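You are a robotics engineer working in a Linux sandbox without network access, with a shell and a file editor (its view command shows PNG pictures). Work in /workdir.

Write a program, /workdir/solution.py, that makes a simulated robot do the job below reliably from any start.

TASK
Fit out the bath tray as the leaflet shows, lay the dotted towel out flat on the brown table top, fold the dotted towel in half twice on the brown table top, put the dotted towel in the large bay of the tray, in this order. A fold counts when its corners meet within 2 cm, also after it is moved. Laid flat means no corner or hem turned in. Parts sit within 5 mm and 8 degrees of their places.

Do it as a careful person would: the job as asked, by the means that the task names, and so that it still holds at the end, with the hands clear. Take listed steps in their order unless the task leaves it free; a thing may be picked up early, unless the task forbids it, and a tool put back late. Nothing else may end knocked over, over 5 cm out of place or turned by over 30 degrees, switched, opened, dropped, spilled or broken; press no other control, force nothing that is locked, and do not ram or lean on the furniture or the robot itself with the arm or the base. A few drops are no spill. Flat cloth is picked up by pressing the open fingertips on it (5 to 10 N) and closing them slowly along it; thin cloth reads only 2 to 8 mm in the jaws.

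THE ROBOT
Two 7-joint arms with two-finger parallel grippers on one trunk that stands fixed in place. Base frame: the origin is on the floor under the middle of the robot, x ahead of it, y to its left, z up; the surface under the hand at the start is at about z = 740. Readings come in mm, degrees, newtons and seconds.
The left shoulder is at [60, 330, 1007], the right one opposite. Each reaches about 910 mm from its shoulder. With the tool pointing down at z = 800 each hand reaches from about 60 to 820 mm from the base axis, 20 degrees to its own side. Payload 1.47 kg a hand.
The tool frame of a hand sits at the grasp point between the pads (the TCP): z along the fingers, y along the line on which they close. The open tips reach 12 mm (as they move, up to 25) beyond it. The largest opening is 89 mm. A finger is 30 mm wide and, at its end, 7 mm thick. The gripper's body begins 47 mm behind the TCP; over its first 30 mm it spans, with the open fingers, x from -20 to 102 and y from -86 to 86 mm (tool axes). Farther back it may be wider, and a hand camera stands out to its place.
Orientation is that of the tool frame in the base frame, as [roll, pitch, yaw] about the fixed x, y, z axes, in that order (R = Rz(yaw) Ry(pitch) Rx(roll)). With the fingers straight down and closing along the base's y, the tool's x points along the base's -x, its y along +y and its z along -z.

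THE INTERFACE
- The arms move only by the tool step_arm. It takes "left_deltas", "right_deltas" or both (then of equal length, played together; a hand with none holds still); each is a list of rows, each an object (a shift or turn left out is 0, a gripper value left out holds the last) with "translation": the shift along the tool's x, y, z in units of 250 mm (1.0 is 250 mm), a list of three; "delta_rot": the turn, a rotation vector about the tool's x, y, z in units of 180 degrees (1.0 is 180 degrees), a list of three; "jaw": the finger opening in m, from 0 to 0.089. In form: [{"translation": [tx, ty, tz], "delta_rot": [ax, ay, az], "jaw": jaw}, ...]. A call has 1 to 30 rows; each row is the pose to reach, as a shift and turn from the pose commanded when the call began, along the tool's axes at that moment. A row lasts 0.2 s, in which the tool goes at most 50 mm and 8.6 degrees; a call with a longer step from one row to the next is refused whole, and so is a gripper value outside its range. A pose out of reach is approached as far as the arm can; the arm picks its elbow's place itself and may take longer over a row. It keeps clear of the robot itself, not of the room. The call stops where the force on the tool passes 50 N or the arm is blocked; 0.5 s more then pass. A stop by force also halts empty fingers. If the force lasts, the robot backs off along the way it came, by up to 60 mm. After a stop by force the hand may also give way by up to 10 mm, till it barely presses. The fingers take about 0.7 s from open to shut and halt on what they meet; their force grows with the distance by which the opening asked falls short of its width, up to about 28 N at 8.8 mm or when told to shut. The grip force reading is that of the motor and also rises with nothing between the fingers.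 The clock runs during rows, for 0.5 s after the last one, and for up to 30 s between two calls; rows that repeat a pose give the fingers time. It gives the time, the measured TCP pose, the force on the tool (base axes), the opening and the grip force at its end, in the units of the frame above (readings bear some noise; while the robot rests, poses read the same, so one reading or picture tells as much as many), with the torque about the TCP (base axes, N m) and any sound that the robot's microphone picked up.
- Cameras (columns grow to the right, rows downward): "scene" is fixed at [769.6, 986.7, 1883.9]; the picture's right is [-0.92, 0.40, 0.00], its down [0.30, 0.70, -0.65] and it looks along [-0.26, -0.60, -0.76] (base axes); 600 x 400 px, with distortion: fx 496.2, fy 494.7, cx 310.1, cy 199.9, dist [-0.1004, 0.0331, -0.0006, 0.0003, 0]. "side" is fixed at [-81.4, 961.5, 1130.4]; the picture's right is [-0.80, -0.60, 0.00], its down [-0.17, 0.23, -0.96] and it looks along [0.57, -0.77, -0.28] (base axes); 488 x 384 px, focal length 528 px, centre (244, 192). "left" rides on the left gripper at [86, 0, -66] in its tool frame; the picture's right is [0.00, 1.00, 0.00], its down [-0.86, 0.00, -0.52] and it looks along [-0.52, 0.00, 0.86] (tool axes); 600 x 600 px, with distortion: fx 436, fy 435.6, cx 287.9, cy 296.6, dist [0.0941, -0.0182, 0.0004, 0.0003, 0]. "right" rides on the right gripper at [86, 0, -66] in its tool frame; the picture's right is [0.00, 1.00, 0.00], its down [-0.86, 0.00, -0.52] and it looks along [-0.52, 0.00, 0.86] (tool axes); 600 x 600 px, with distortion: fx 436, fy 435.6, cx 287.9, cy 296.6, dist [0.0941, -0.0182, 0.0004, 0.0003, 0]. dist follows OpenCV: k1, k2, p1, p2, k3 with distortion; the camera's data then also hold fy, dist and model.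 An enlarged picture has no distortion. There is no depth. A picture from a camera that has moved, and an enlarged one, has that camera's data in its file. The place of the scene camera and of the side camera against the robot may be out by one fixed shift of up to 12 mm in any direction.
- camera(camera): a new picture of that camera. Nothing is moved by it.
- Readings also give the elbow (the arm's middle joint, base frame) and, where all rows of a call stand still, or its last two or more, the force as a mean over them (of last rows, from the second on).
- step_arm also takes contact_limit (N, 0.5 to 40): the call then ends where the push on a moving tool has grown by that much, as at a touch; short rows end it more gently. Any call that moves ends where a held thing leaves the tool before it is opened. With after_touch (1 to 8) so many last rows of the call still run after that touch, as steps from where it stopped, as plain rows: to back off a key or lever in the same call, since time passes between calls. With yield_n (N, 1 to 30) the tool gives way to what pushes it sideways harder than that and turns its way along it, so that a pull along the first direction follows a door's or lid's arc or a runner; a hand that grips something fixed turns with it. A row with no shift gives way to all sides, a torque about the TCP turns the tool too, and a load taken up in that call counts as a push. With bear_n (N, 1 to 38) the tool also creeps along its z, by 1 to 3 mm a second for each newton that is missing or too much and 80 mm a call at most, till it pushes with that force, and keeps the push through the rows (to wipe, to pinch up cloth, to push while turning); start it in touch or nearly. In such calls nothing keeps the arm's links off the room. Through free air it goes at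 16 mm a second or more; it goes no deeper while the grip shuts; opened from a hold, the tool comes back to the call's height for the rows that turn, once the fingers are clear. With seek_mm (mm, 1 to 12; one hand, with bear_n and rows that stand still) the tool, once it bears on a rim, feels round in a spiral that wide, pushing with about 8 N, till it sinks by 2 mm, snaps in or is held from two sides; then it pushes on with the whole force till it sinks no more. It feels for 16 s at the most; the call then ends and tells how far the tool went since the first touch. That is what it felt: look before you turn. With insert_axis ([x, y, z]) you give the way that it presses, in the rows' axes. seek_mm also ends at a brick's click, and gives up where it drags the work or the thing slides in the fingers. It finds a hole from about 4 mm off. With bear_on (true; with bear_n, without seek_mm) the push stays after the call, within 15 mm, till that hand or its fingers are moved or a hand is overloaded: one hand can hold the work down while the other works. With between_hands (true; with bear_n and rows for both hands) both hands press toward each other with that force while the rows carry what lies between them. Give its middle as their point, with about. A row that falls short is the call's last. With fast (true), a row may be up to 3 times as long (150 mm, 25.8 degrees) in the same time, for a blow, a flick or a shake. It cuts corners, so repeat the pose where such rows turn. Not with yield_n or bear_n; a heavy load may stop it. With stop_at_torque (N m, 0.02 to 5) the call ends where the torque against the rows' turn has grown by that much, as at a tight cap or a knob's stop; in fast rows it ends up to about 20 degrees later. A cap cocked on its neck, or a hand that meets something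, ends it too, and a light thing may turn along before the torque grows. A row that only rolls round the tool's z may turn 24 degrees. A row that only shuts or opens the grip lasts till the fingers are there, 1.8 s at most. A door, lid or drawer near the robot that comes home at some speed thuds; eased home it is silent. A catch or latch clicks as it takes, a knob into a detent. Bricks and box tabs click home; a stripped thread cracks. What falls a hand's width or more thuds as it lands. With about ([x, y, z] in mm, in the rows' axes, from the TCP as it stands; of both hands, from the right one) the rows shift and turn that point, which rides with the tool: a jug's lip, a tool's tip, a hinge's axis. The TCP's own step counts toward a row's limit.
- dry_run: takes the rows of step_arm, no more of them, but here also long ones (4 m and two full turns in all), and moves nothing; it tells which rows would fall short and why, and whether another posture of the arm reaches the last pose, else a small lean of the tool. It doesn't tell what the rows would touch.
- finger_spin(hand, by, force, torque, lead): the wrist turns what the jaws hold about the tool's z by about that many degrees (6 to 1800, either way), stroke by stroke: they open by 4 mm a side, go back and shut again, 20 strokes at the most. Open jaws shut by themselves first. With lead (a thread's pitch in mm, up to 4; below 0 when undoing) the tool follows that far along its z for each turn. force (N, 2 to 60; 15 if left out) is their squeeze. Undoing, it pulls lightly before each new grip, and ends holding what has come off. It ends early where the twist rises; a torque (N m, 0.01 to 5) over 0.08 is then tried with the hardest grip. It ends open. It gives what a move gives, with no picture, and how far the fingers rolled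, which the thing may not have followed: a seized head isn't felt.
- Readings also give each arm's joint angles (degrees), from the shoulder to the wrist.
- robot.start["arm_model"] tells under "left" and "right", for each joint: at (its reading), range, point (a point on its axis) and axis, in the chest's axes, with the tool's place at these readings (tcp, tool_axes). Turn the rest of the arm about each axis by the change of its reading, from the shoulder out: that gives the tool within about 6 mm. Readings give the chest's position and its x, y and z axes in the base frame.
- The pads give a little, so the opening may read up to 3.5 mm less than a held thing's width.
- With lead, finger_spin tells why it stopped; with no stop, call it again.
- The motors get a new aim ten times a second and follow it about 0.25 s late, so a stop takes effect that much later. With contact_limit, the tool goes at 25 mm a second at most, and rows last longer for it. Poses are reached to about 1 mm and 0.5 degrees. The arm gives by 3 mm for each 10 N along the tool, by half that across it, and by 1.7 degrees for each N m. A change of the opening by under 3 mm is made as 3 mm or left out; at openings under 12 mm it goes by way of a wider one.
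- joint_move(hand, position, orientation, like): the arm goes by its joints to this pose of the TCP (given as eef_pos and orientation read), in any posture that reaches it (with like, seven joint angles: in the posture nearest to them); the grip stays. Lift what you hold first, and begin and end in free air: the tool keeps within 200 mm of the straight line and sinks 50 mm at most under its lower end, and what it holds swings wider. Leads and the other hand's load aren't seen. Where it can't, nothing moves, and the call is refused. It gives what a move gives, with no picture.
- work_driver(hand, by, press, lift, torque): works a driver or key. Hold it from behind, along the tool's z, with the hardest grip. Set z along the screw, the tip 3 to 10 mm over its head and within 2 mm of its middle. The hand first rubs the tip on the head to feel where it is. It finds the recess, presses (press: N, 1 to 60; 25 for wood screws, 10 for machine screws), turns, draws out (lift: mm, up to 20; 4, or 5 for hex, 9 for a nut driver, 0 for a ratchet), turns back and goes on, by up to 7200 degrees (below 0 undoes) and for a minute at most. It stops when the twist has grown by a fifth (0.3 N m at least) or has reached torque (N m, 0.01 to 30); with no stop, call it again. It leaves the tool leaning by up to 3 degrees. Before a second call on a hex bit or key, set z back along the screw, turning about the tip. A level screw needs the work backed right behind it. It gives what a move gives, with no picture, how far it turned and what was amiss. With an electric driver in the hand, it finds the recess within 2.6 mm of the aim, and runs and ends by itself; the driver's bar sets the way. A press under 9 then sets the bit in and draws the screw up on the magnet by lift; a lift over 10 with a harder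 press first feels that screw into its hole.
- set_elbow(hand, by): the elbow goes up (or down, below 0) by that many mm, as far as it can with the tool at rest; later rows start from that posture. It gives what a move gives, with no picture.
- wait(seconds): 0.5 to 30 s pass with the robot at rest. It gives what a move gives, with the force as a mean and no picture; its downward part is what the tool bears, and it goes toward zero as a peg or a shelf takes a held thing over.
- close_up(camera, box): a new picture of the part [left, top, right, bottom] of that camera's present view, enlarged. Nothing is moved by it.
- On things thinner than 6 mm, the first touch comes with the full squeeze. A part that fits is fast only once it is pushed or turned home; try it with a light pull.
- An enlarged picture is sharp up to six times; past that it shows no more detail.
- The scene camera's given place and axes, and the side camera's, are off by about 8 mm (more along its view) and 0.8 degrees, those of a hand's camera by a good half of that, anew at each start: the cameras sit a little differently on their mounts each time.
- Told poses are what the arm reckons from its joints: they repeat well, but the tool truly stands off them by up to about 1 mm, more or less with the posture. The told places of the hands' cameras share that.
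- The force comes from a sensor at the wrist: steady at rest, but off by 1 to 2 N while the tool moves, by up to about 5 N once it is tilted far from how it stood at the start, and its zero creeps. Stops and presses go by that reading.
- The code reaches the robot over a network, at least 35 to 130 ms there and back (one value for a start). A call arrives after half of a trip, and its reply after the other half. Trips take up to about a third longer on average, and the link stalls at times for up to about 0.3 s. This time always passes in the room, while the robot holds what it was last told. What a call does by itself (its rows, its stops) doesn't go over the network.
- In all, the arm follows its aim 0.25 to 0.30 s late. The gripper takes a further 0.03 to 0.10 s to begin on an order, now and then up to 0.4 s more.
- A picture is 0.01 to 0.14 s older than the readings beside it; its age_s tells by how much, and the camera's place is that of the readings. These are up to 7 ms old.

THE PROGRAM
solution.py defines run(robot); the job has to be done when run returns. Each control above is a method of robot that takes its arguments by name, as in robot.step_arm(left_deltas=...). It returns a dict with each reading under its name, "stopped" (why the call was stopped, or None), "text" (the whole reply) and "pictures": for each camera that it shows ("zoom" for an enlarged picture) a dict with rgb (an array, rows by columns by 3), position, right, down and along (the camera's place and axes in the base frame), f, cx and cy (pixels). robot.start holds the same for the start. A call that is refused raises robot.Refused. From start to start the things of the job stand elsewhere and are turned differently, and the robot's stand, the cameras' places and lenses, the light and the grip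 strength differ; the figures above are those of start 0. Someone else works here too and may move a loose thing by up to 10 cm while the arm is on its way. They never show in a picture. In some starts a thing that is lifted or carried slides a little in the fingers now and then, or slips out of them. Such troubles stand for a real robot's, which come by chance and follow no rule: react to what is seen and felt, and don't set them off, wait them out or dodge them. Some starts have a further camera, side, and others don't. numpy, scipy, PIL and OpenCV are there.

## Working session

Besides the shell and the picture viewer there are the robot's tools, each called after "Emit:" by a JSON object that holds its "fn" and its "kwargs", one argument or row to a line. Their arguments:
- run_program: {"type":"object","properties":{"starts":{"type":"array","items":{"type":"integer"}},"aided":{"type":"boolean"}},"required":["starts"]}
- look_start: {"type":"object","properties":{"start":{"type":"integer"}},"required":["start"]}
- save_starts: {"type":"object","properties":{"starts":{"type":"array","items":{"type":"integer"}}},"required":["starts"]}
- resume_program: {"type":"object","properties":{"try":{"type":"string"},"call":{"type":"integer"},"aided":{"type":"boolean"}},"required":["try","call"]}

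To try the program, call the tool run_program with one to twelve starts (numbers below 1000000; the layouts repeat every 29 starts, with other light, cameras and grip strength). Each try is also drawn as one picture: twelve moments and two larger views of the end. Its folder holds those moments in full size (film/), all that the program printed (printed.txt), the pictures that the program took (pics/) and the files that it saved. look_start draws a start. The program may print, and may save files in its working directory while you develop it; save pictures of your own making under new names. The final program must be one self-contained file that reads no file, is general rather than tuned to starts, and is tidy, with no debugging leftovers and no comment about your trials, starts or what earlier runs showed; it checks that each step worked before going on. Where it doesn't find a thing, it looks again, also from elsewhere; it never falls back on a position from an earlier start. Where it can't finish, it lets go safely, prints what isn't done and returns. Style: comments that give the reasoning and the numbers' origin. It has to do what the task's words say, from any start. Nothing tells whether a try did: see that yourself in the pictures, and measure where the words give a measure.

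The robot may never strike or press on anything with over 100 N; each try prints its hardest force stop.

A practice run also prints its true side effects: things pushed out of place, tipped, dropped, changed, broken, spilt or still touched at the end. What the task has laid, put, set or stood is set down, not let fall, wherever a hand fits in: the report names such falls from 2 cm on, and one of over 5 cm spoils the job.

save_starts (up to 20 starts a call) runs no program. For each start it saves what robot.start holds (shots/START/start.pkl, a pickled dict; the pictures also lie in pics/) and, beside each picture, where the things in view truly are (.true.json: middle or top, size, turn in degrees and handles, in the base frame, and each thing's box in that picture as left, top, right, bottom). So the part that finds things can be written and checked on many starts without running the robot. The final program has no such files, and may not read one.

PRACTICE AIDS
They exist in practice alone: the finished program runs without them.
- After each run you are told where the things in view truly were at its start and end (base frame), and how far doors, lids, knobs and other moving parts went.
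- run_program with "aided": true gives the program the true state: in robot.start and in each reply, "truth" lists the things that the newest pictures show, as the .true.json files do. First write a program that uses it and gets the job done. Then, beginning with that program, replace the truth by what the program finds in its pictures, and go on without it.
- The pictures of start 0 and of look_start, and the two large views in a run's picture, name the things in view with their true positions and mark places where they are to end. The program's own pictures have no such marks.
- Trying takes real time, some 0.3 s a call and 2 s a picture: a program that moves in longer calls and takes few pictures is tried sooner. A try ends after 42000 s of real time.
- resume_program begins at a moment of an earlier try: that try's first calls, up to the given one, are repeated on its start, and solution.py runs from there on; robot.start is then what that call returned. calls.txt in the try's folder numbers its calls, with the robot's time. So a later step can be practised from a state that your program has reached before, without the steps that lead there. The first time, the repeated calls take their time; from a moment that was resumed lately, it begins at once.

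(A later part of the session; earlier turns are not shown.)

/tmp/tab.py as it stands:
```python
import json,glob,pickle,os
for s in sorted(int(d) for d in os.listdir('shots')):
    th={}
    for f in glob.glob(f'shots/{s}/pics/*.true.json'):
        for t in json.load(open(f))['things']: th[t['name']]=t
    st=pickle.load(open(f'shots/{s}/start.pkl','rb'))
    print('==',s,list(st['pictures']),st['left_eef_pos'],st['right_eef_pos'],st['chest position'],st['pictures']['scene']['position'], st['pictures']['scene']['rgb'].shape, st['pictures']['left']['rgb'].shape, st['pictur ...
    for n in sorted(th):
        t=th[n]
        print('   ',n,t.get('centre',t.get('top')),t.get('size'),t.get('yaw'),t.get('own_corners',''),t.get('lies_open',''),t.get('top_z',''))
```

View /tmp/v/a.png

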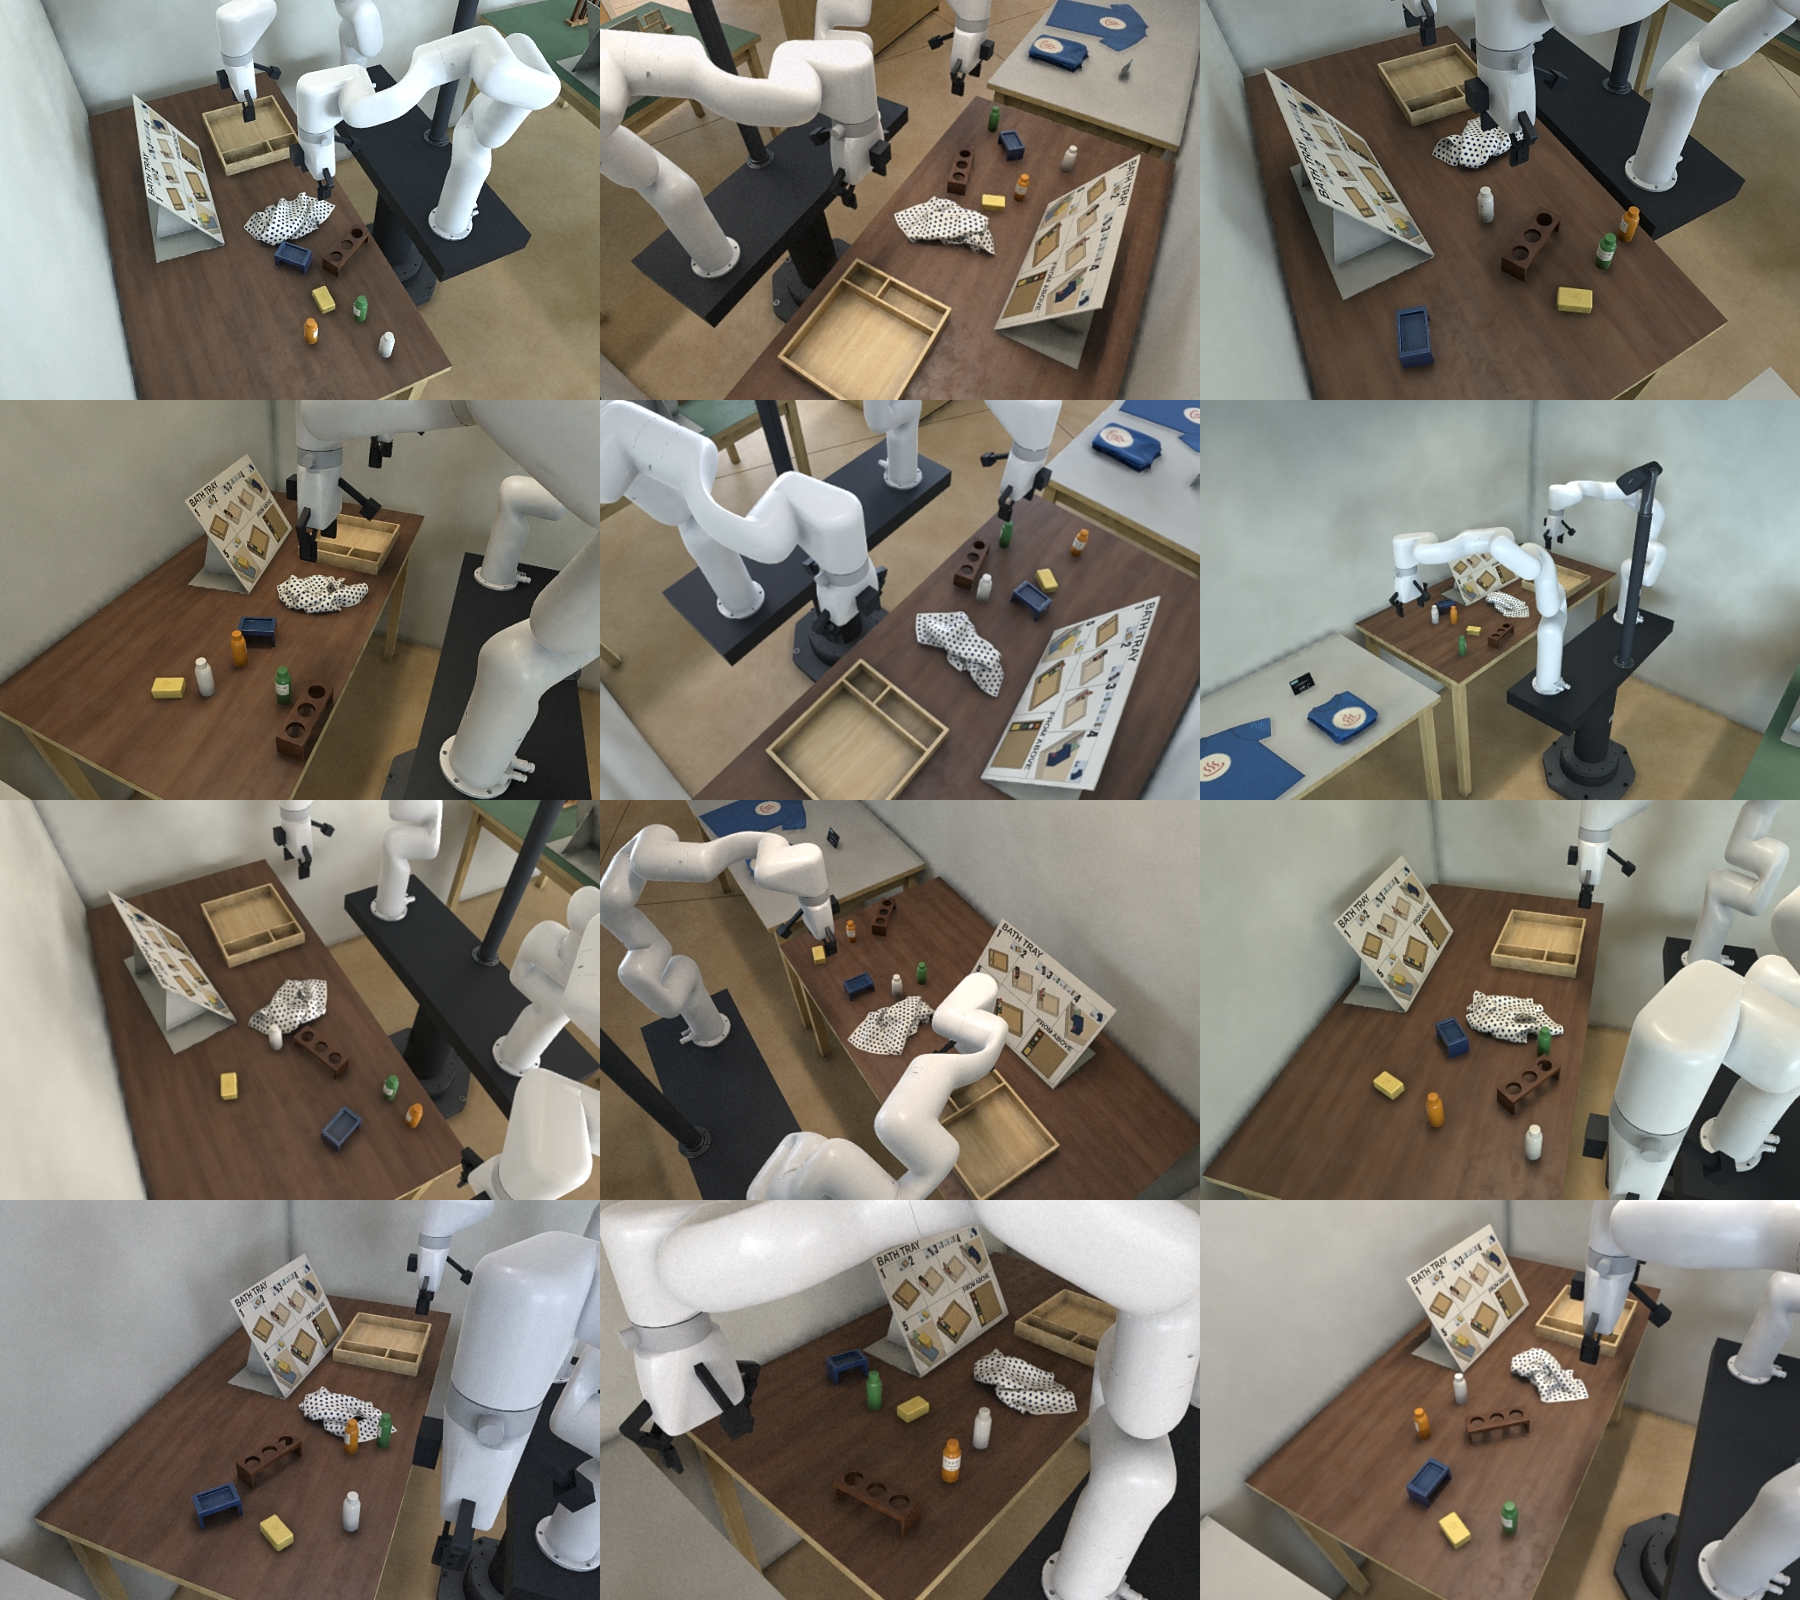

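Emit:
{"fn": "save_starts", "kwargs": {
  "starts": [20,21,22,23,24,25,26,27,28,29,30,31,58,59]
}}

```text
shots/20: start.pkl, pics/000_scene.true.json, pics/000_right.true.json, pics/000_left.true.json, pics/000_side.true.json
shots/21: start.pkl, pics/000_scene.true.json, pics/000_right.true.json, pics/000_left.true.json, pics/000_side.true.json
shots/22: start.pkl, pics/000_scene.true.json, pics/000_right.true.json, pics/000_left.true.json, pics/000_side.true.json
shots/23: start.pkl, pics/000_scene.true.json, pics/000_right.true.json, pics/000_left.true.json, pics/000_side.true.json
shots/24: start.pkl, pics/000_scene.true.json, pics/000_right.true.json, pics/000_left.true.json, pics/000_side.true.json
shots/25: start.pkl, pics/000_scene.true.json, pics/000_right.true.json, pics/000_left.true.json, pics/000_side.true.json
shots/26: start.pkl, pics/000_scene.true.json, pics/000_right.true.json, pics/000_left.true.json, pics/000_side.true.json
shots/27: start.pkl, pics/000_scene.true.json, pics/000_right.true.json, pics/000_left.true.json, pics/000_side.true.json
shots/28: start.pkl, pics/000_scene.true.json, pics/000_right.true.json, pics/000_left.true.json, pics/000_side.true.json
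shots/29: start.pkl, pics/000_scene.true.json, pics/000_right.true.json, pics/000_left.true.json, pics/000_side.true.json
shots/30: start.pkl, pics/000_scene.true.json, pics/000_right.true.json, pics/000_left.true.json, pics/000_side.true.json
shots/31: start.pkl, pics/000_scene.true.json, pics/000_right.true.json, pics/000_left.true.json, pics/000_side.true.json
shots/58: start.pkl, pics/000_scene.true.json, pics/000_right.true.json, pics/000_left.true.json, pics/000_side.true.json
shots/59: start.pkl, pics/000_scene.true.json, pics/000_right.true.json, pics/000_left.true.json, pics/000_side.true.json
```

```bash
cd /workdir && python3 /tmp/tab.py | awk '/^== 20/{p=1} p' | grep -v "large bay"
```

```text
== 20 ['scene', 'right', 'left', 'side'] [335.8, 621.2, 1090.3] [481.2, -124.5, 1000.4] [-0.1, -0.2, 1007.0] [ 216.2  619.7 1741.3] (400, 600, 3) (600, 600, 3) 436.0
    blue soap dish [754.0, 434.0, 765.0] [52.0, 87.0, 50.0] 131.0   
    bottle stand [467.0, 221.0, 765.0] [52.0, 149.0, 50.0] -10.0   
    brown table top [690.0, -50.0, 740.0] [1290.0, 690.0] -90.0   
    cypress bath tray [525.0, -350.0, 761.0] [286.0, 261.0, 42.0] -90.0   
    dotted towel [548.0, 5.0, 761.0] None None [[566.0, 15.0, 741.0], [676.0, -17.0, 753.0], [457.0, -33.0, 743.0], [377.0, 7.0, 741.0]] 0.23 802.0
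    leaflet [868.0, -141.0, 873.0] [420.0, 193.0, 265.0] -98.0   
    small body wash bottle [636.0, 386.0, 785.0] [32.0, 32.0, 90.0] 4.0   
    small conditioner bottle [565.0, 451.0, 785.0] [32.0, 32.0, 90.0] -113.0   
    small shampoo bottle [549.0, 373.0, 785.0] [32.0, 32.0, 90.0] 178.0   
    yuzu soap [716.0, 191.0, 753.0] [38.0, 63.0, 26.0] 26.0   
== 21 ['scene', 'right', 'left', 'side'] [443.7, 132.6, 996.1] [408.7, -216.6, 1091.3] [-0.0, -0.0, 1007.0] [ 365.3  780.  1439.8] (400, 600, 3) (600, 600, 3) 436.0
    blue soap dish [790.0, 138.0, 765.0] [52.0, 87.0, 50.0] 160.0   
    bottle stand [484.0, 80.0, 765.0] [52.0, 149.0, 50.0] -175.0   
    brown table top [740.0, -150.0, 740.0] [1290.0, 690.0] -90.0   
    cypress bath tray [575.0, -450.0, 761.0] [286.0, 261.0, 42.0] -90.0   
    dotted towel [593.0, -70.0, 760.0] None None [[623.0, -70.0, 741.0], [693.0, -141.0, 749.0], [520.0, -51.0, 752.0], [427.0, -26.0, 741.0]] 0.25 808.0
    small body wash bottle [463.0, 275.0, 785.0] [32.0, 32.0, 90.0] -165.0   
    small conditioner bottle [593.0, 334.0, 785.0] [32.0, 32.0, 90.0] 106.0   
    small shampoo bottle [597.0, 446.0, 785.0] [32.0, 32.0, 90.0] 161.0   
    yuzu soap [623.0, 179.0, 753.0] [38.0, 63.0, 26.0] 59.0   
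== 22 ['scene', 'right', 'left', 'side'] [388.9, 558.4, 1064.8] [461.7, -340.8, 989.3] [-0.1, 0.1, 1007.0] [ 710.4  852.2 1484.2] (400, 600, 3) (600, 600, 3) 436.0
    blue soap dish [497.0, 82.0, 765.0] [52.0, 87.0, 50.0] 50.0   
    bottle stand [528.0, 181.0, 765.0] [52.0, 149.0, 50.0] -92.0   
    brown table top [740.0, -150.0, 740.0] [1290.0, 690.0] -90.0   
    cypress bath tray [575.0, -450.0, 761.0] [286.0, 261.0, 42.0] -90.0   
    dotted towel [613.0, -132.0, 763.0] None None [[629.0, -132.0, 741.0], [741.0, -152.0, 752.0], [527.0, -165.0, 761.0], [445.0, -146.0, 742.0]] 0.22 801.0
    small body wash bottle [537.0, 283.0, 785.0] [32.0, 32.0, 90.0] -93.0   
    small conditioner bottle [804.0, 296.0, 785.0] [32.0, 32.0, 90.0] -24.0   
    small shampoo bottle [689.0, 30.0, 785.0] [32.0, 32.0, 90.0] 103.0   
    yuzu soap [689.0, 264.0, 753.0] [38.0, 63.0, 26.0] 99.0   
== 23 ['scene', 'right', 'left', 'side'] [430.2, 171.3, 1061.7] [425.2, -262.9, 1069.9] [0.1, 0.0, 1007.0] [ 368.   498.5 1660.1] (400, 600, 3) (600, 600, 3) 436.0
    blue soap dish [616.0, 273.0, 765.0] [52.0, 87.0, 50.0] 98.0   
    bottle stand [558.0, 143.0, 765.0] [52.0, 149.0, 50.0] -45.0   
    brown table top [740.0, -100.0, 740.0] [1290.0, 690.0] -90.0   
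    cypress bath tray [575.0, -400.0, 761.0] [286.0, 261.0, 42.0] -90.0   
    dotted towel [634.0, 9.0, 763.0] None None [[656.0, -3.0, 741.0], [748.0, 1.0, 755.0], [556.0, 43.0, 767.0], [495.0, 33.0, 741.0]] 0.18 813.0
    small body wash bottle [731.0, 47.0, 785.0] [32.0, 32.0, 90.0] -162.0   
    small conditioner bottle [709.0, 282.0, 785.0] [32.0, 32.0, 90.0] -16.0   
    small shampoo bottle [504.0, 333.0, 785.0] [32.0, 32.0, 90.0] -161.0   
    yuzu soap [689.0, 382.0, 753.0] [38.0, 63.0, 26.0] 11.0   
== 24 ['scene', 'right', 'left', 'side'] [314.3, 639.6, 1092.2] [371.5, -122.7, 1087.0] [0.1, -0.1, 1006.8] [ 714.  1011.4 1434.5] (400, 600, 3) (600, 600, 3) 436.0
    blue soap dish [818.0, 467.0, 765.0] [52.0, 87.0, 50.0] 9.0   
    bottle stand [533.0, 400.0, 765.0] [52.0, 149.0, 50.0] 122.0   
    brown table top [740.0, 0.0, 740.0] [1290.0, 690.0] -90.0   
    cypress bath tray [575.0, -300.0, 761.0] [286.0, 261.0, 42.0] -90.0   
    dotted towel [575.0, 48.0, 759.0] None None [[601.0, 49.0, 741.0], [673.0, -35.0, 752.0], [469.0, 57.0, 748.0], [416.0, 105.0, 741.0]] 0.25 797.0
    small body wash bottle [695.0, 509.0, 785.0] [32.0, 32.0, 90.0] 144.0   
    small conditioner bottle [663.0, 379.0, 785.0] [32.0, 32.0, 90.0] -130.0   
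    small shampoo bottle [861.0, 359.0, 785.0] [32.0, 32.0, 90.0] -18.0   
    yuzu soap [636.0, 228.0, 753.0] [38.0, 63.0, 26.0] 20.0   
== 25 ['scene', 'right', 'left', 'side'] [432.0, 166.0, 1035.4] [427.1, -177.3, 1025.2] [-0.0, -0.0, 1007.0] [ 414.1  757.9 1520.5] (400, 600, 3) (600, 600, 3) 436.0
    blue soap dish [506.0, 409.0, 765.0] [52.0, 87.0, 50.0] 161.0   
    bottle stand [565.0, 186.0, 765.0] [52.0, 149.0, 50.0] -165.0   
    brown table top [690.0, -50.0, 740.0] [1290.0, 690.0] -90.0   
    cypress bath tray [525.0, -350.0, 761.0] [286.0, 261.0, 42.0] -90.0   
    dotted towel [595.0, 8.0, 761.0] None None [[604.0, 8.0, 741.0], [708.0, -49.0, 759.0], [502.0, -15.0, 742.0], [432.0, 18.0, 741.0]] 0.23 797.0
    small body wash bottle [632.0, 432.0, 785.0] [32.0, 32.0, 90.0] -107.0   
    small conditioner bottle [685.0, 293.0, 785.0] [32.0, 32.0, 90.0] -62.0   
    small shampoo bottle [419.0, 207.0, 785.0] [32.0, 32.0, 90.0] -142.0   
    yuzu soap [414.0, 436.0, 753.0] [38.0, 63.0, 26.0] 176.0   
== 26 ['scene', 'right', 'left', 'side'] [439.5, 276.9, 1056.2] [448.1, -116.2, 1002.7] [-0.1, -0.1, 1007.0] [ -16.2   -5.2 1478.2] (400, 600, 3) (600, 600, 3) 436.0
    blue soap dish [450.0, 474.0, 765.0] [52.0, 87.0, 50.0] -14.0   
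    bottle stand [401.0, 242.0, 765.0] [52.0, 149.0, 50.0] -117.0   
    brown table top [640.0, -50.0, 740.0] [1290.0, 690.0] -90.0   
    cypress bath tray [475.0, -350.0, 761.0] [286.0, 261.0, 42.0] -90.0   
    dotted towel [477.0, 4.0, 762.0] None None [[489.0, 9.0, 741.0], [602.0, -14.0, 752.0], [402.0, -54.0, 767.0], [342.0, -68.0, 741.0]] 0.21 799.0
    leaflet [804.0, -154.0, 873.0] [420.0, 193.0, 265.0] -72.0   
    small body wash bottle [619.0, 313.0, 785.0] [32.0, 32.0, 90.0] 110.0   
    small conditioner bottle [631.0, 419.0, 785.0] [32.0, 32.0, 90.0] 152.0   
    small shampoo bottle [460.0, 375.0, 785.0] [32.0, 32.0, 90.0] 163.0   
    yuzu soap [536.0, 279.0, 753.0] [38.0, 63.0, 26.0] 129.0   
== 27 ['scene', 'right', 'left', 'side'] [398.4, 543.3, 1060.1] [399.8, -233.2, 1050.1] [-0.1, 0.2, 1007.0] [ 161.1  502.1 1764.7] (400, 600, 3) (600, 600, 3) 436.0
    blue soap dish [721.0, 188.0, 765.0] [52.0, 87.0, 50.0] 23.0   
    bottle stand [396.0, 211.0, 765.0] [52.0, 149.0, 50.0] 149.0   
    brown table top [640.0, -150.0, 740.0] [1290.0, 690.0] -90.0   
    cypress bath tray [475.0, -450.0, 761.0] [286.0, 261.0, 42.0] -90.0   
    dotted towel [470.0, -108.0, 765.0] None None [[485.0, -97.0, 741.0], [575.0, -148.0, 747.0], [410.0, -86.0, 752.0], [314.0, -134.0, 741.0]] 0.2 808.0
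    small body wash bottle [355.0, 343.0, 785.0] [32.0, 32.0, 90.0] 34.0   
    small conditioner bottle [539.0, 45.0, 785.0] [32.0, 32.0, 90.0] -49.0   
    small shampoo bottle [505.0, 110.0, 785.0] [32.0, 32.0, 90.0] -110.0   
    yuzu soap [560.0, 251.0, 753.0] [38.0, 63.0, 26.0] -6.0   
== 28 ['scene', 'right', 'left', 'side'] [327.4, 628.1, 1041.0] [377.0, -105.7, 1070.4] [-0.0, 0.0, 1007.0] [ 304.4  704.4 1699.4] (400, 600, 3) (600, 600, 3) 436.0
    blue soap dish [665.0, 196.0, 765.0] [52.0, 87.0, 50.0] 12.0   
    bottle stand [500.0, 268.0, 765.0] [52.0, 149.0, 50.0] 134.0   
    brown table top [740.0, 0.0, 740.0] [1290.0, 690.0] -90.0   
    cypress bath tray [575.0, -300.0, 761.0] [286.0, 261.0, 42.0] -90.0   
    dotted towel [634.0, 48.0, 760.0] None None [[650.0, 40.0, 741.0], [737.0, -28.0, 748.0], [542.0, 41.0, 742.0], [475.0, 86.0, 741.0]] 0.23 800.0
    small body wash bottle [635.0, 394.0, 785.0] [32.0, 32.0, 90.0] 164.0   
    small conditioner bottle [587.0, 480.0, 785.0] [32.0, 32.0, 90.0] -46.0   
    small shampoo bottle [482.0, 470.0, 785.0] [32.0, 32.0, 90.0] -61.0   
    yuzu soap [718.0, 367.0, 753.0] [38.0, 63.0, 26.0] -165.0   
== 29 ['scene', 'right', 'left', 'side'] [481.0, 423.5, 995.0] [384.1, -73.2, 1089.8] [0.2, 0.1, 1007.0] [ 804.9 -307.5 1726.3] (400, 600, 3) (600, 600, 3) 436.0
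    blue soap dish [529.0, 281.0, 765.0] [52.0, 87.0, 50.0] 45.0   
    bottle stand [387.0, 312.0, 765.0] [52.0, 149.0, 50.0] 120.0   
    brown table top [640.0, 50.0, 740.0] [1290.0, 690.0] -90.0   
    cypress bath tray [475.0, -250.0, 761.0] [286.0, 261.0, 42.0] -90.0   
    dotted towel [505.0, 148.0, 762.0] None None [[503.0, 129.0, 741.0], [618.0, 114.0, 748.0], [429.0, 98.0, 772.0], [340.0, 139.0, 741.0]] 0.22 807.0
    small body wash bottle [437.0, 496.0, 785.0] [32.0, 32.0, 90.0] 69.0   
    small conditioner bottle [422.0, 605.0, 785.0] [32.0, 32.0, 90.0] 71.0   
    small shampoo bottle [572.0, 503.0, 785.0] [32.0, 32.0, 90.0] -98.0   
    yuzu soap [502.0, 423.0, 753.0] [38.0, 63.0, 26.0] 2.0   
== 30 ['scene', 'right', 'left', 'side'] [316.0, 637.8, 1025.0] [486.0, -124.6, 993.9] [0.1, 0.1, 1007.0] [ 863.7 -575.8 1575.4] (400, 600, 3) (600, 600, 3) 436.0
    blue soap dish [559.0, 431.0, 765.0] [52.0, 87.0, 50.0] 43.0   
    bottle stand [475.0, 253.0, 765.0] [52.0, 149.0, 50.0] -164.0   
    brown table top [690.0, 0.0, 740.0] [1290.0, 690.0] -90.0   
    cypress bath tray [525.0, -300.0, 761.0] [286.0, 261.0, 42.0] -90.0   
    dotted towel [545.0, 60.0, 765.0] None None [[557.0, 73.0, 741.0], [678.0, 45.0, 750.0], [455.0, 60.0, 768.0], [382.0, 30.0, 742.0]] 0.22 805.0
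    leaflet [843.0, 75.0, 873.0] [420.0, 193.0, 265.0] -88.0   
    small body wash bottle [469.0, 502.0, 785.0] [32.0, 32.0, 90.0] 176.0   
    small conditioner bottle [738.0, 443.0, 785.0] [32.0, 32.0, 90.0] 142.0   
    small shampoo bottle [657.0, 261.0, 785.0] [32.0, 32.0, 90.0] -13.0   
    yuzu soap [603.0, 196.0, 753.0] [38.0, 63.0, 26.0] -68.0   
== 31 ['scene', 'right', 'left', 'side'] [440.6, 386.4, 1004.8] [448.0, -115.6, 991.0] [0.1, 0.0, 1007.0] [ 607.3  622.1 1668.6] (400, 600, 3) (600, 600, 3) 436.0
    blue soap dish [708.0, 456.0, 765.0] [52.0, 87.0, 50.0] -17.0   
    bottle stand [430.0, 383.0, 765.0] [52.0, 149.0, 50.0] 119.0   
    brown table top [540.0, 50.0, 740.0] [1290.0, 690.0] -90.0   
    cypress bath tray [375.0, -250.0, 761.0] [286.0, 261.0, 42.0] -90.0   
    dotted towel [379.0, 52.0, 763.0] None None [[408.0, 62.0, 741.0], [503.0, 31.0, 752.0], [308.0, -28.0, 781.0], [230.0, 4.0, 741.0]] 0.23 798.0
    leaflet [717.0, 99.0, 873.0] [420.0, 193.0, 265.0] -87.0   
    small body wash bottle [322.0, 480.0, 785.0] [32.0, 32.0, 90.0] 105.0   
    small conditioner bottle [472.0, 263.0, 785.0] [32.0, 32.0, 90.0] 93.0   
    small shampoo bottle [240.0, 450.0, 785.0] [32.0, 32.0, 90.0] 43.0   
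    yuzu soap [423.0, 525.0, 753.0] [38.0, 63.0, 26.0] -126.0   
== 58 ['scene', 'right', 'left', 'side'] [284.2, 662.0, 1010.6] [500.3, -100.1, 998.4] [-0.0, 0.0, 1006.8] [ 715.   831.5 1590.9] (400, 600, 3) (600, 600, 3) 436.0
    blue soap dish [529.0, 281.0, 765.0] [52.0, 87.0, 50.0] 45.0   
    bottle stand [387.0, 312.0, 765.0] [52.0, 149.0, 50.0] 120.0   
    brown table top [640.0, 50.0, 740.0] [1290.0, 690.0] -90.0   
    cypress bath tray [475.0, -250.0, 761.0] [286.0, 261.0, 42.0] -90.0   
    dotted towel [505.0, 148.0, 762.0] None None [[503.0, 129.0, 741.0], [618.0, 114.0, 748.0], [429.0, 98.0, 772.0], [340.0, 139.0, 741.0]] 0.22 807.0
    leaflet [765.0, -68.0, 873.0] [420.0, 193.0, 265.0] -94.0   
    small body wash bottle [437.0, 496.0, 785.0] [32.0, 32.0, 90.0] 69.0   
    small conditioner bottle [422.0, 605.0, 785.0] [32.0, 32.0, 90.0] 71.0   
    small shampoo bottle [572.0, 503.0, 785.0] [32.0, 32.0, 90.0] -98.0   
    yuzu soap [502.0, 423.0, 753.0] [38.0, 63.0, 26.0] 2.0   
== 59 ['scene', 'right', 'left', 'side'] [419.5, 195.9, 1031.8] [454.0, -87.3, 1023.4] [0.1, -0.1, 1007.0] [ 411.3  957.4 1852.9] (400, 600, 3) (600, 600, 3) 436.0
    blue soap dish [559.0, 431.0, 765.0] [52.0, 87.0, 50.0] 43.0   
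    bottle stand [475.0, 253.0, 765.0] [52.0, 149.0, 50.0] -164.0   
    brown table top [690.0, 0.0, 740.0] [1290.0, 690.0] -90.0   
    cypress bath tray [525.0, -300.0, 761.0] [286.0, 261.0, 42.0] -90.0   
    dotted towel [545.0, 60.0, 765.0] None None [[557.0, 73.0, 741.0], [678.0, 45.0, 750.0], [455.0, 60.0, 768.0], [382.0, 30.0, 742.0]] 0.22 805.0
    small body wash bottle [469.0, 502.0, 785.0] [32.0, 32.0, 90.0] 176.0   
    small conditioner bottle [738.0, 443.0, 785.0] [32.0, 32.0, 90.0] 142.0   
    small shampoo bottle [657.0, 261.0, 785.0] [32.0, 32.0, 90.0] -13.0   
    yuzu soap [603.0, 196.0, 753.0] [38.0, 63.0, 26.0] -68.0   
```

```bash
cd /workdir && cat > solution.py <<'E'
import numpy as np, time, pickle
from scipy.spatial.transform import Rotation as Rot
def run(robot):
    print([m for m in dir(robot) if not m.startswith('_')])
    s=robot.start
    print(s.get('truth'))
    t=time.time()
    r=robot.close_up(camera='side', box=[130,75,300,230])
    print(time.time()-t, r['text'], {k:(v if k!='rgb' else v.shape) for k,v in r['pictures']['zoom'].items()})
    # right hand: look at the leaflet
    R=Rot.from_euler('xyz',[180,0,180],degrees=True)
    R=Rot.from_euler('y',-25,degrees=True)*R
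    t=time.time()
    r=robot.joint_move(hand='right', position=[440,-50,1100], orientation=list(R.as_euler('xyz',degrees=True)))
    print(time.time()-t, r['text'])
    t=time.time()
    r=robot.camera(camera='right')
    print(time.time()-t, r['text'], list(r.keys()))
    r=robot.close_up(camera='right', box=[0,100,300,400])
    r=robot.close_up(camera='right', box=[300,100,600,400])
    t=time.time()
    r=robot.step_arm(right_deltas=[{'translation':[0,0,0.1]}])
    print(time.time()-t, r['text'], list(r.keys()), list(r['pictures']))
    r=robot.dry_run(right_deltas=[{'translation':[-2.5,0,0.1]}])
    print(r)
E
```

```text
(no output)
```

Emit:
{"fn": "run_program", "kwargs": {
  "starts": [0],
  "aided": true
}}

```text
start 0: the program ran to its end; ended at 3 s after 7 calls; force stops 0; side effects: none; picture: runs/003_start0/film.png
truly, at the start (base frame, mm): bottle stand middle [387.0, 312.0, 765.0], turned 120.0 degrees; small shampoo bottle middle [572.0, 503.0, 785.0], turned -98.0 degrees; small conditioner bottle middle [422.0, 605.0, 785.0], turned 71.0 degrees; small body wash bottle middle [437.0, 496.0, 785.0], turned 69.0 degrees; blue soap dish middle [529.0, 281.0, 765.0], turned 45.0 degrees; yuzu soap middle [503.0, 422.0, 753.0], turned 2.0 degrees; dotted towel middle [505.0, 148.0, 762.0], its own corners [[503.0, 128.0, 741.0], [618.0, 114.0, 748.0], [429.0, 98.0, 772.0], [340.0, 139.0, 741.0]], 22% lying open; brown table top top [640.0, 50.0, 740.0], turned -90.0 degrees; large bay of the tray top [475.0, -280.0, 746.0], turned -90.0 degrees; leaflet middle [765.0, -68.0, 873.0], turned -94.0 degrees; cypress bath tray middle [475.0, -250.0, 761.0], turned -90.0 degrees
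truly, at the end (base frame, mm): bottle stand middle [387.0, 312.0, 765.0], turned 120.0 degrees; small shampoo bottle middle [572.0, 503.0, 785.0], turned -98.0 degrees; small conditioner bottle middle [422.0, 605.0, 785.0], turned 71.0 degrees; small body wash bottle middle [437.0, 496.0, 785.0], turned 69.0 degrees; blue soap dish middle [529.0, 281.0, 765.0], turned 45.0 degrees; yuzu soap middle [503.0, 422.0, 753.0], turned 2.0 degrees; dotted towel middle [505.0, 148.0, 762.0], its own corners [[503.0, 128.0, 741.0], [618.0, 114.0, 748.0], [429.0, 98.0, 772.0], [340.0, 139.0, 741.0]], 22% lying open; brown table top top [640.0, 50.0, 740.0], turned -90.0 degrees; large bay of the tray top [475.0, -280.0, 746.0], turned -90.0 degrees; cypress bath tray middle [475.0, -250.0, 761.0], turned -90.0 degrees; leaflet middle [765.0, -68.0, 873.0], turned -94.0 degrees
[0.0, 0.0, 1.0]] ['stopped', 'text', 'time_s', 'left_eef_pos', 'left_orientation', 'left_contact_force', 'left_torque', 'left_gripper_width', 'left_finger_force', 'left_joint angles', 'left_elbow', 'right_eef_pos', 'right_orientation', 'right_contact_force', 'right_torque', 'right_gripper_width', 'right_finger_force', 'right_joint angles', 'right_elbow', "right joints allow a turn about the tool's z of", 'chest position', 'chest axes', 'truth', 'pictures'] []
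{'stopped': None, 'text': 'right hand would fall short: row 1 (row 1: the arm is stretched; short by 356.0 mm and 0.0 degrees; no clear posture reaches the last pose from here)', 'right hand would fall short': 'row 1 (row 1: the arm is stretched; short by 356.0 mm and 0.0 degrees; no clear posture reaches the last pose from here)', 'truth': [{'name': 'bottle stand', 'centre': [387.0, 312.0, 765.0], 'size': [52.0, 149.0, 50.0], 'yaw': 120.0, 'tilt': 0, 'foot_top_z': [740.0, 790.0]}, {'name': 'small shampoo bottle', 'centre': [572.0, 503.0, 785.0], 'size': [32.0, 32.0, 90.0], 'yaw': -98.0, 'tilt': 0, 'foot_top_z': [740.0, 830.0]}, {'name': 'small conditioner bottle', 'centre': [422.0, 605.0, 785.0], 'size': [32.0, 32.0, 90.0], 'yaw': 71.0, 'tilt': 0, 'foot_top_z': [740.0, 830.0]}, {'name': 'small body wash bottle', 'centre': [437.0, 496.0, 785.0], 'size': [32.0, 32.0, 90.0], 'yaw': 69.0, 'tilt': 0, 'foot_top_z': [740.0, 830.0]}, {'name': 'blue soap dish', 'centre': [529.0, 281.0, 765.0], 'size': [52.0, 87.0, 50.0], 'yaw': 45.0, 'tilt': 0, 'foot_top_z': [740.0, 790.0]}, {'name': 'yuzu soap', 'centre': [503.0, 422.0, 753.0], 'size': [38.0, 63.0, 26.0], 'yaw': 2.0, 'tilt': 0, 'foot_top_z': [740.0, 766.0]}, {'name': 'dotted towel', 'centre': [505.0, 148.0, 762.0], 'corners': [[340.0, 139.0, 741.0], [406.0, 71.0, 744.0], [618.0, 114.0, 748.0], [560.0, 210.0, 750.0]], 'top_z': 807.0, 'own_corners': [[503.0, 128.0, 741.0], [618.0, 114.0, 748.0], [429.0, 98.0, 772.0], [340.0, 139.0, 741.0]], 'lies_open': 0.22}, {'name': 'brown table top', 'top': [640.0, 50.0, 740.0], 'size': [1290.0, 690.0], 'yaw': -90.0}, {'name': 'large bay of the tray', 'top': [475.0, -280.0, 746.0], 'size': [208.0, 243.0], 'yaw': -90.0}, {'name': 'cypress bath tray', 'centre': [475.0, -250.0, 761.0], 'size': [286.0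, 261.0, 42.0], 'yaw': -90.0, 'tilt': 0, 'foot_top_z': [740.0, 782.0]}, {'name': 'leaflet', 'centre': [765.0, -68.0, 873.0], 'size': [420.0, 193.0, 265.0], 'yaw': -94.0, 'tilt': 0, 'foot_top_z': [740.0, 1005.0]}], 'pictures': {}}
```

```bash
cd /workdir && ls -R runs/003_start0; cut -c1-600 runs/003_start0/printed.txt | head -120; cat runs/003_start0/calls.txt
```

```text
runs/003_start0:
calls.txt
film
film.png
pics
printed.txt
solution.py

runs/003_start0/film:
00_0s.png
01_0s.png
02_0s.png
03_0s.png
04_0s.png
05_0s.png
06_3s.png
07_3s.png
08_3s.png
09_3s.png
10_3s.png
11_3s.png

runs/003_start0/pics:
000_left.json
000_left.png
000_right.json
000_right.png
000_scene.json
000_scene.png
000_side.json
000_side.png
001_zoom.json
001_zoom.png
003_right.json
003_right.png
004_zoom.json
004_zoom.png
005_zoom.json
005_zoom.png
['Refused', 'start']
[{'name': 'bottle stand', 'centre': [387.0, 312.0, 765.0], 'size': [52.0, 149.0, 50.0], 'yaw': 120.0, 'tilt': 0, 'foot_top_z': [740.0, 790.0]}, {'name': 'small shampoo bottle', 'centre': [572.0, 503.0, 785.0], 'size': [32.0, 32.0, 90.0], 'yaw': -98.0, 'tilt': 0, 'foot_top_z': [740.0, 830.0]}, {'name': 'small conditioner bottle', 'centre': [422.0, 605.0, 785.0], 'size': [32.0, 32.0, 90.0], 'yaw': 71.0, 'tilt': 0, 'foot_top_z': [740.0, 830.0]}, {'name': 'small body wash bottle', 'centre': [437.0, 496.0, 785.0], 'size': [32.0, 32.0, 90.0], 'yaw': 69.0, 'tilt': 0, 'foot_top_z': [740.0, 830.0]}, {'
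1.0360612869262695 2.48 times; it has an f, cx and cy of its own {'position': array([ -81.4,  961.5, 1130.4]), 'right': array([-0.8008, -0.5989,  0.    ]), 'down': array([-0.17  ,  0.2273, -0.9589]), 'along': array([ 0.5743, -0.7679, -0.2839]), 'f': 1306.9, 'cx': 315.8, 'cy': 289.9, 'age_s': 0.095, 'rgb': (384, 488, 3)}
4.715494632720947 time_s: 1.8
left_eef_pos: [460.1, 270.6, 1031.4]
left_orientation: [-180.0, 0.0, 180.0]
left_contact_force: [0.3, -0.2, 0.0]
left_torque: [0.04, 0.04, 0.0]
left_gripper_width: 88.7
left_finger_force: 0.1
left_joint angles: [34.9, -15.8, -23.4, 121.2, -6.5, 73.5, -165.9]
left_elbow: [45.0, 365.8, 1302.0]
right_eef_pos: [439.8, -50.1, 1100.4]
right_orientation: [-180.0, 25.0, -179.8]
right_contact_force: [-0.3, -0.3, -0.4]
right_torque: [0.05, -0.07, 0.02]
right_gripper_width: 88.7
right_finger_force: 0.0
right_joint angles: [34.3, -16.3, 8.1, 118.9, -16.7, 59.4, -131.5]
right_elbow: [28.9, -341.7, 1303.0]
chest position: [0.2, 0.1, 1007.1]
chest axes: [[1.0, -0.0001, 0.0], [0.0001, 1.0, 0.0], [0.0, 0.0, 1.0]]
1.5473854541778564 taken ['stopped', 'text', 'taken', 'truth', 'pictures']
1.8791732788085938 time_s: 3.0
left_eef_pos: [460.2, 270.8, 1031.5]
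left_orientation: [-180.0, 0.0, 180.0]
left_contact_force: [0.2, -0.4, 0.0]
left_torque: [0.06, 0.04, 0.0]
left_gripper_width: 88.7
left_finger_force: 0.1
left_joint angles: [34.9, -15.8, -23.5, 121.2, -6.5, 73.4, -165.9]
left_elbow: [45.0, 365.8, 1302.0]
right_eef_pos: [450.5, -50.5, 1077.5]
right_orientation: [-180.0, 25.0, -179.9]
right_contact_force: [-0.5, -0.3, -0.2]
right_torque: [0.04, -0.08, 0.03]
right_gripper_width: 88.7
right_finger_force: 0.0
right_joint angles: [33.7, -14.6, 7.6, 121.1, -17.4, 55.5, -131.1]
right_elbow: [36.1, -337.0, 1304.0]
right joints allow a turn about the tool's z of: [360.0, -50.0]
chest position: [0.2, 0.1, 1007.1]
chest axes: [[1.0, 0.0, 0.0], [0.0, 1.0, 0.0], [0.0, 0.0, 1.0]] ['stopped', 'text', 'time_s', 'left_eef_pos', 'left_orientation', 'left_contact_force', 'left_torque', 'left_gripper_width', 'left_finger_force', 'left_joint angles', 'left_elbow', 'right_eef_pos', 'right_orientation', 'right_contact_force', 'right_torque', 'right_gripper_width', 'right_finger_force', 'right_joint angles', 'right_elbow', "right joints allow a turn about the tool's z of", 'chest position', 'chest axes', 'truth', 'pictures'] []
{'stopped': None, 'text': 'right hand would fall short: row 1 (row 1: the arm is stretched; short by 356.0 mm and 0.0 degrees; no clear posture reaches the last pose from here)', 'right hand would fall short': 'row 1 (row 1: the arm is stretched; short by 356.0 mm and 0.0 degrees; no clear posture reaches the last pose from here)', 'truth': [{'name': 'bottle stand', 'centre': [387.0, 312.0, 765.0], 'size': [52.0, 149.0, 50.0], 'yaw': 120.0, 'tilt': 0, 'foot_top_z': [740.0, 790.0]}, {'name': 'small shampoo bottle', 'centre': [572.0, 503.0, 785.0], 'size': [32.0, 32.0, 90.0], 'yaw': -98.0, 'tilt
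1 0.1 s close_up
2 1.8 s joint_move
3 1.9 s camera
4 2.0 s close_up
5 2.1 s close_up
6 3.0 s step_arm
7 3.1 s dry_run
```

View /workdir/runs/003_start0/pics/003_right.png

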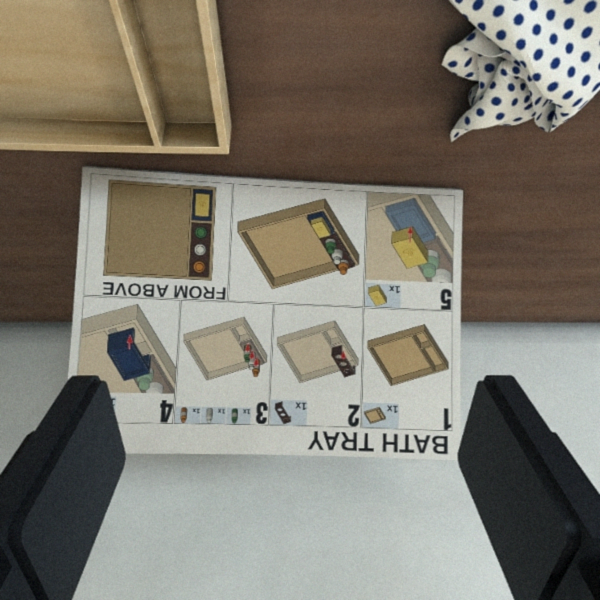

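View /workdir/runs/003_start0/pics/001_zoom.png

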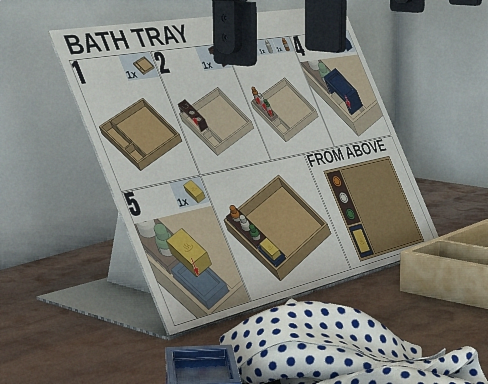

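View /workdir/runs/003_start0/film.png

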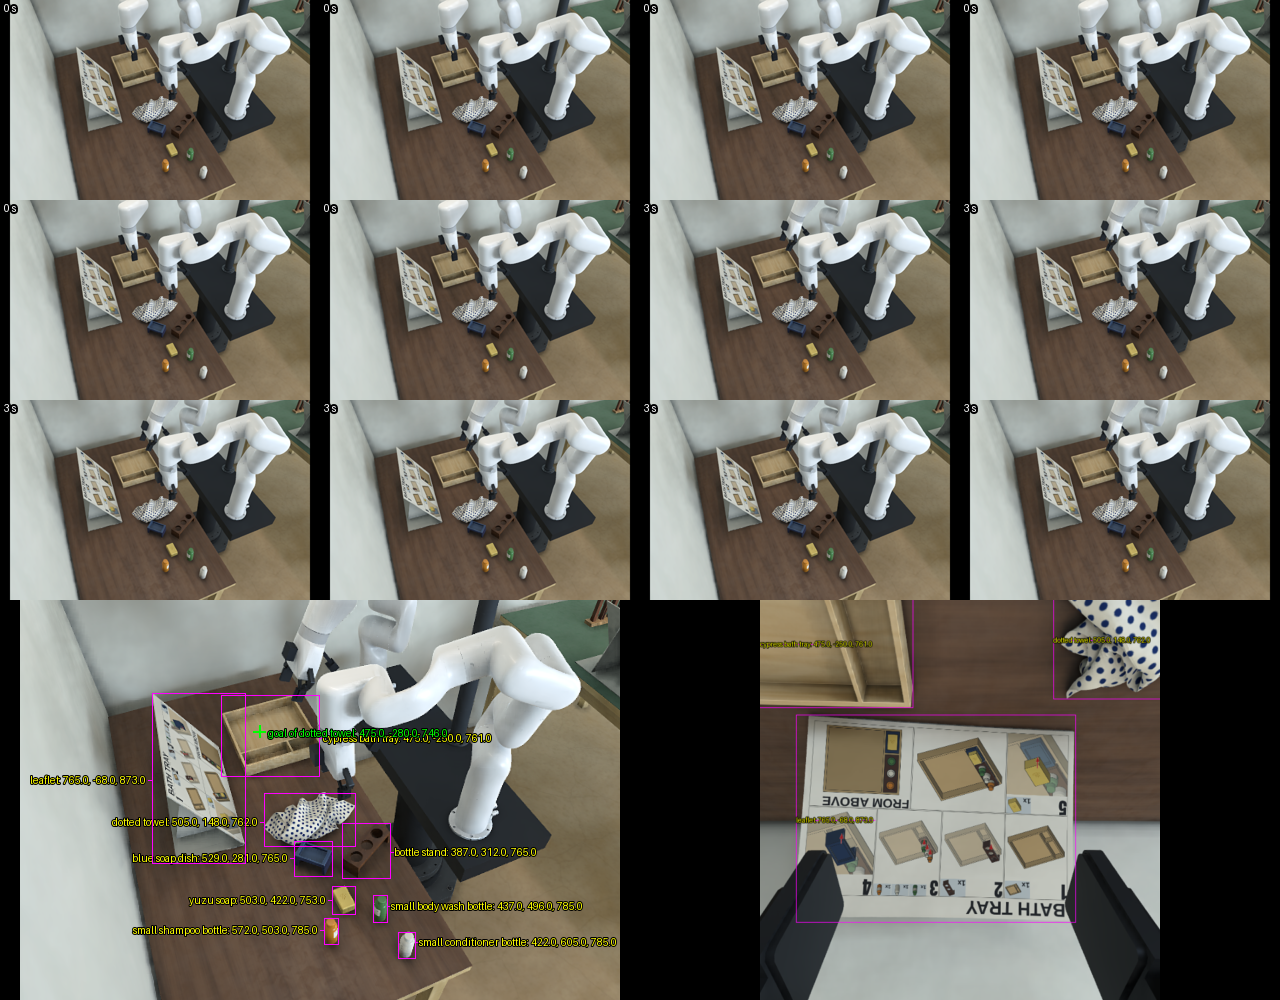

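```bash
cd /workdir && python3 -c "
import numpy as np
from PIL import Image
a=[np.array(Image.open(f'runs/003_start0/pics/00{i}_zoom.png').convert('RGB')) for i in (4,5)]
Image.fromarray(np.hstack(a)[::-1,::-1]).resize((1800,900),Image.LANCZOS).save('/tmp/v/a.png')
import pickle
ims=[pickle.load(open(f'shots/{s}/start.pkl','rb'))['pictures']['right']['rgb'][::2,::2] for s in range(30)]
Image.fromarray(np.vstack([np.hstack(ims[i*6:i*6+6]) for i in range(5)])).save('/tmp/v/b.png')
"
```

```text
(no output)
```

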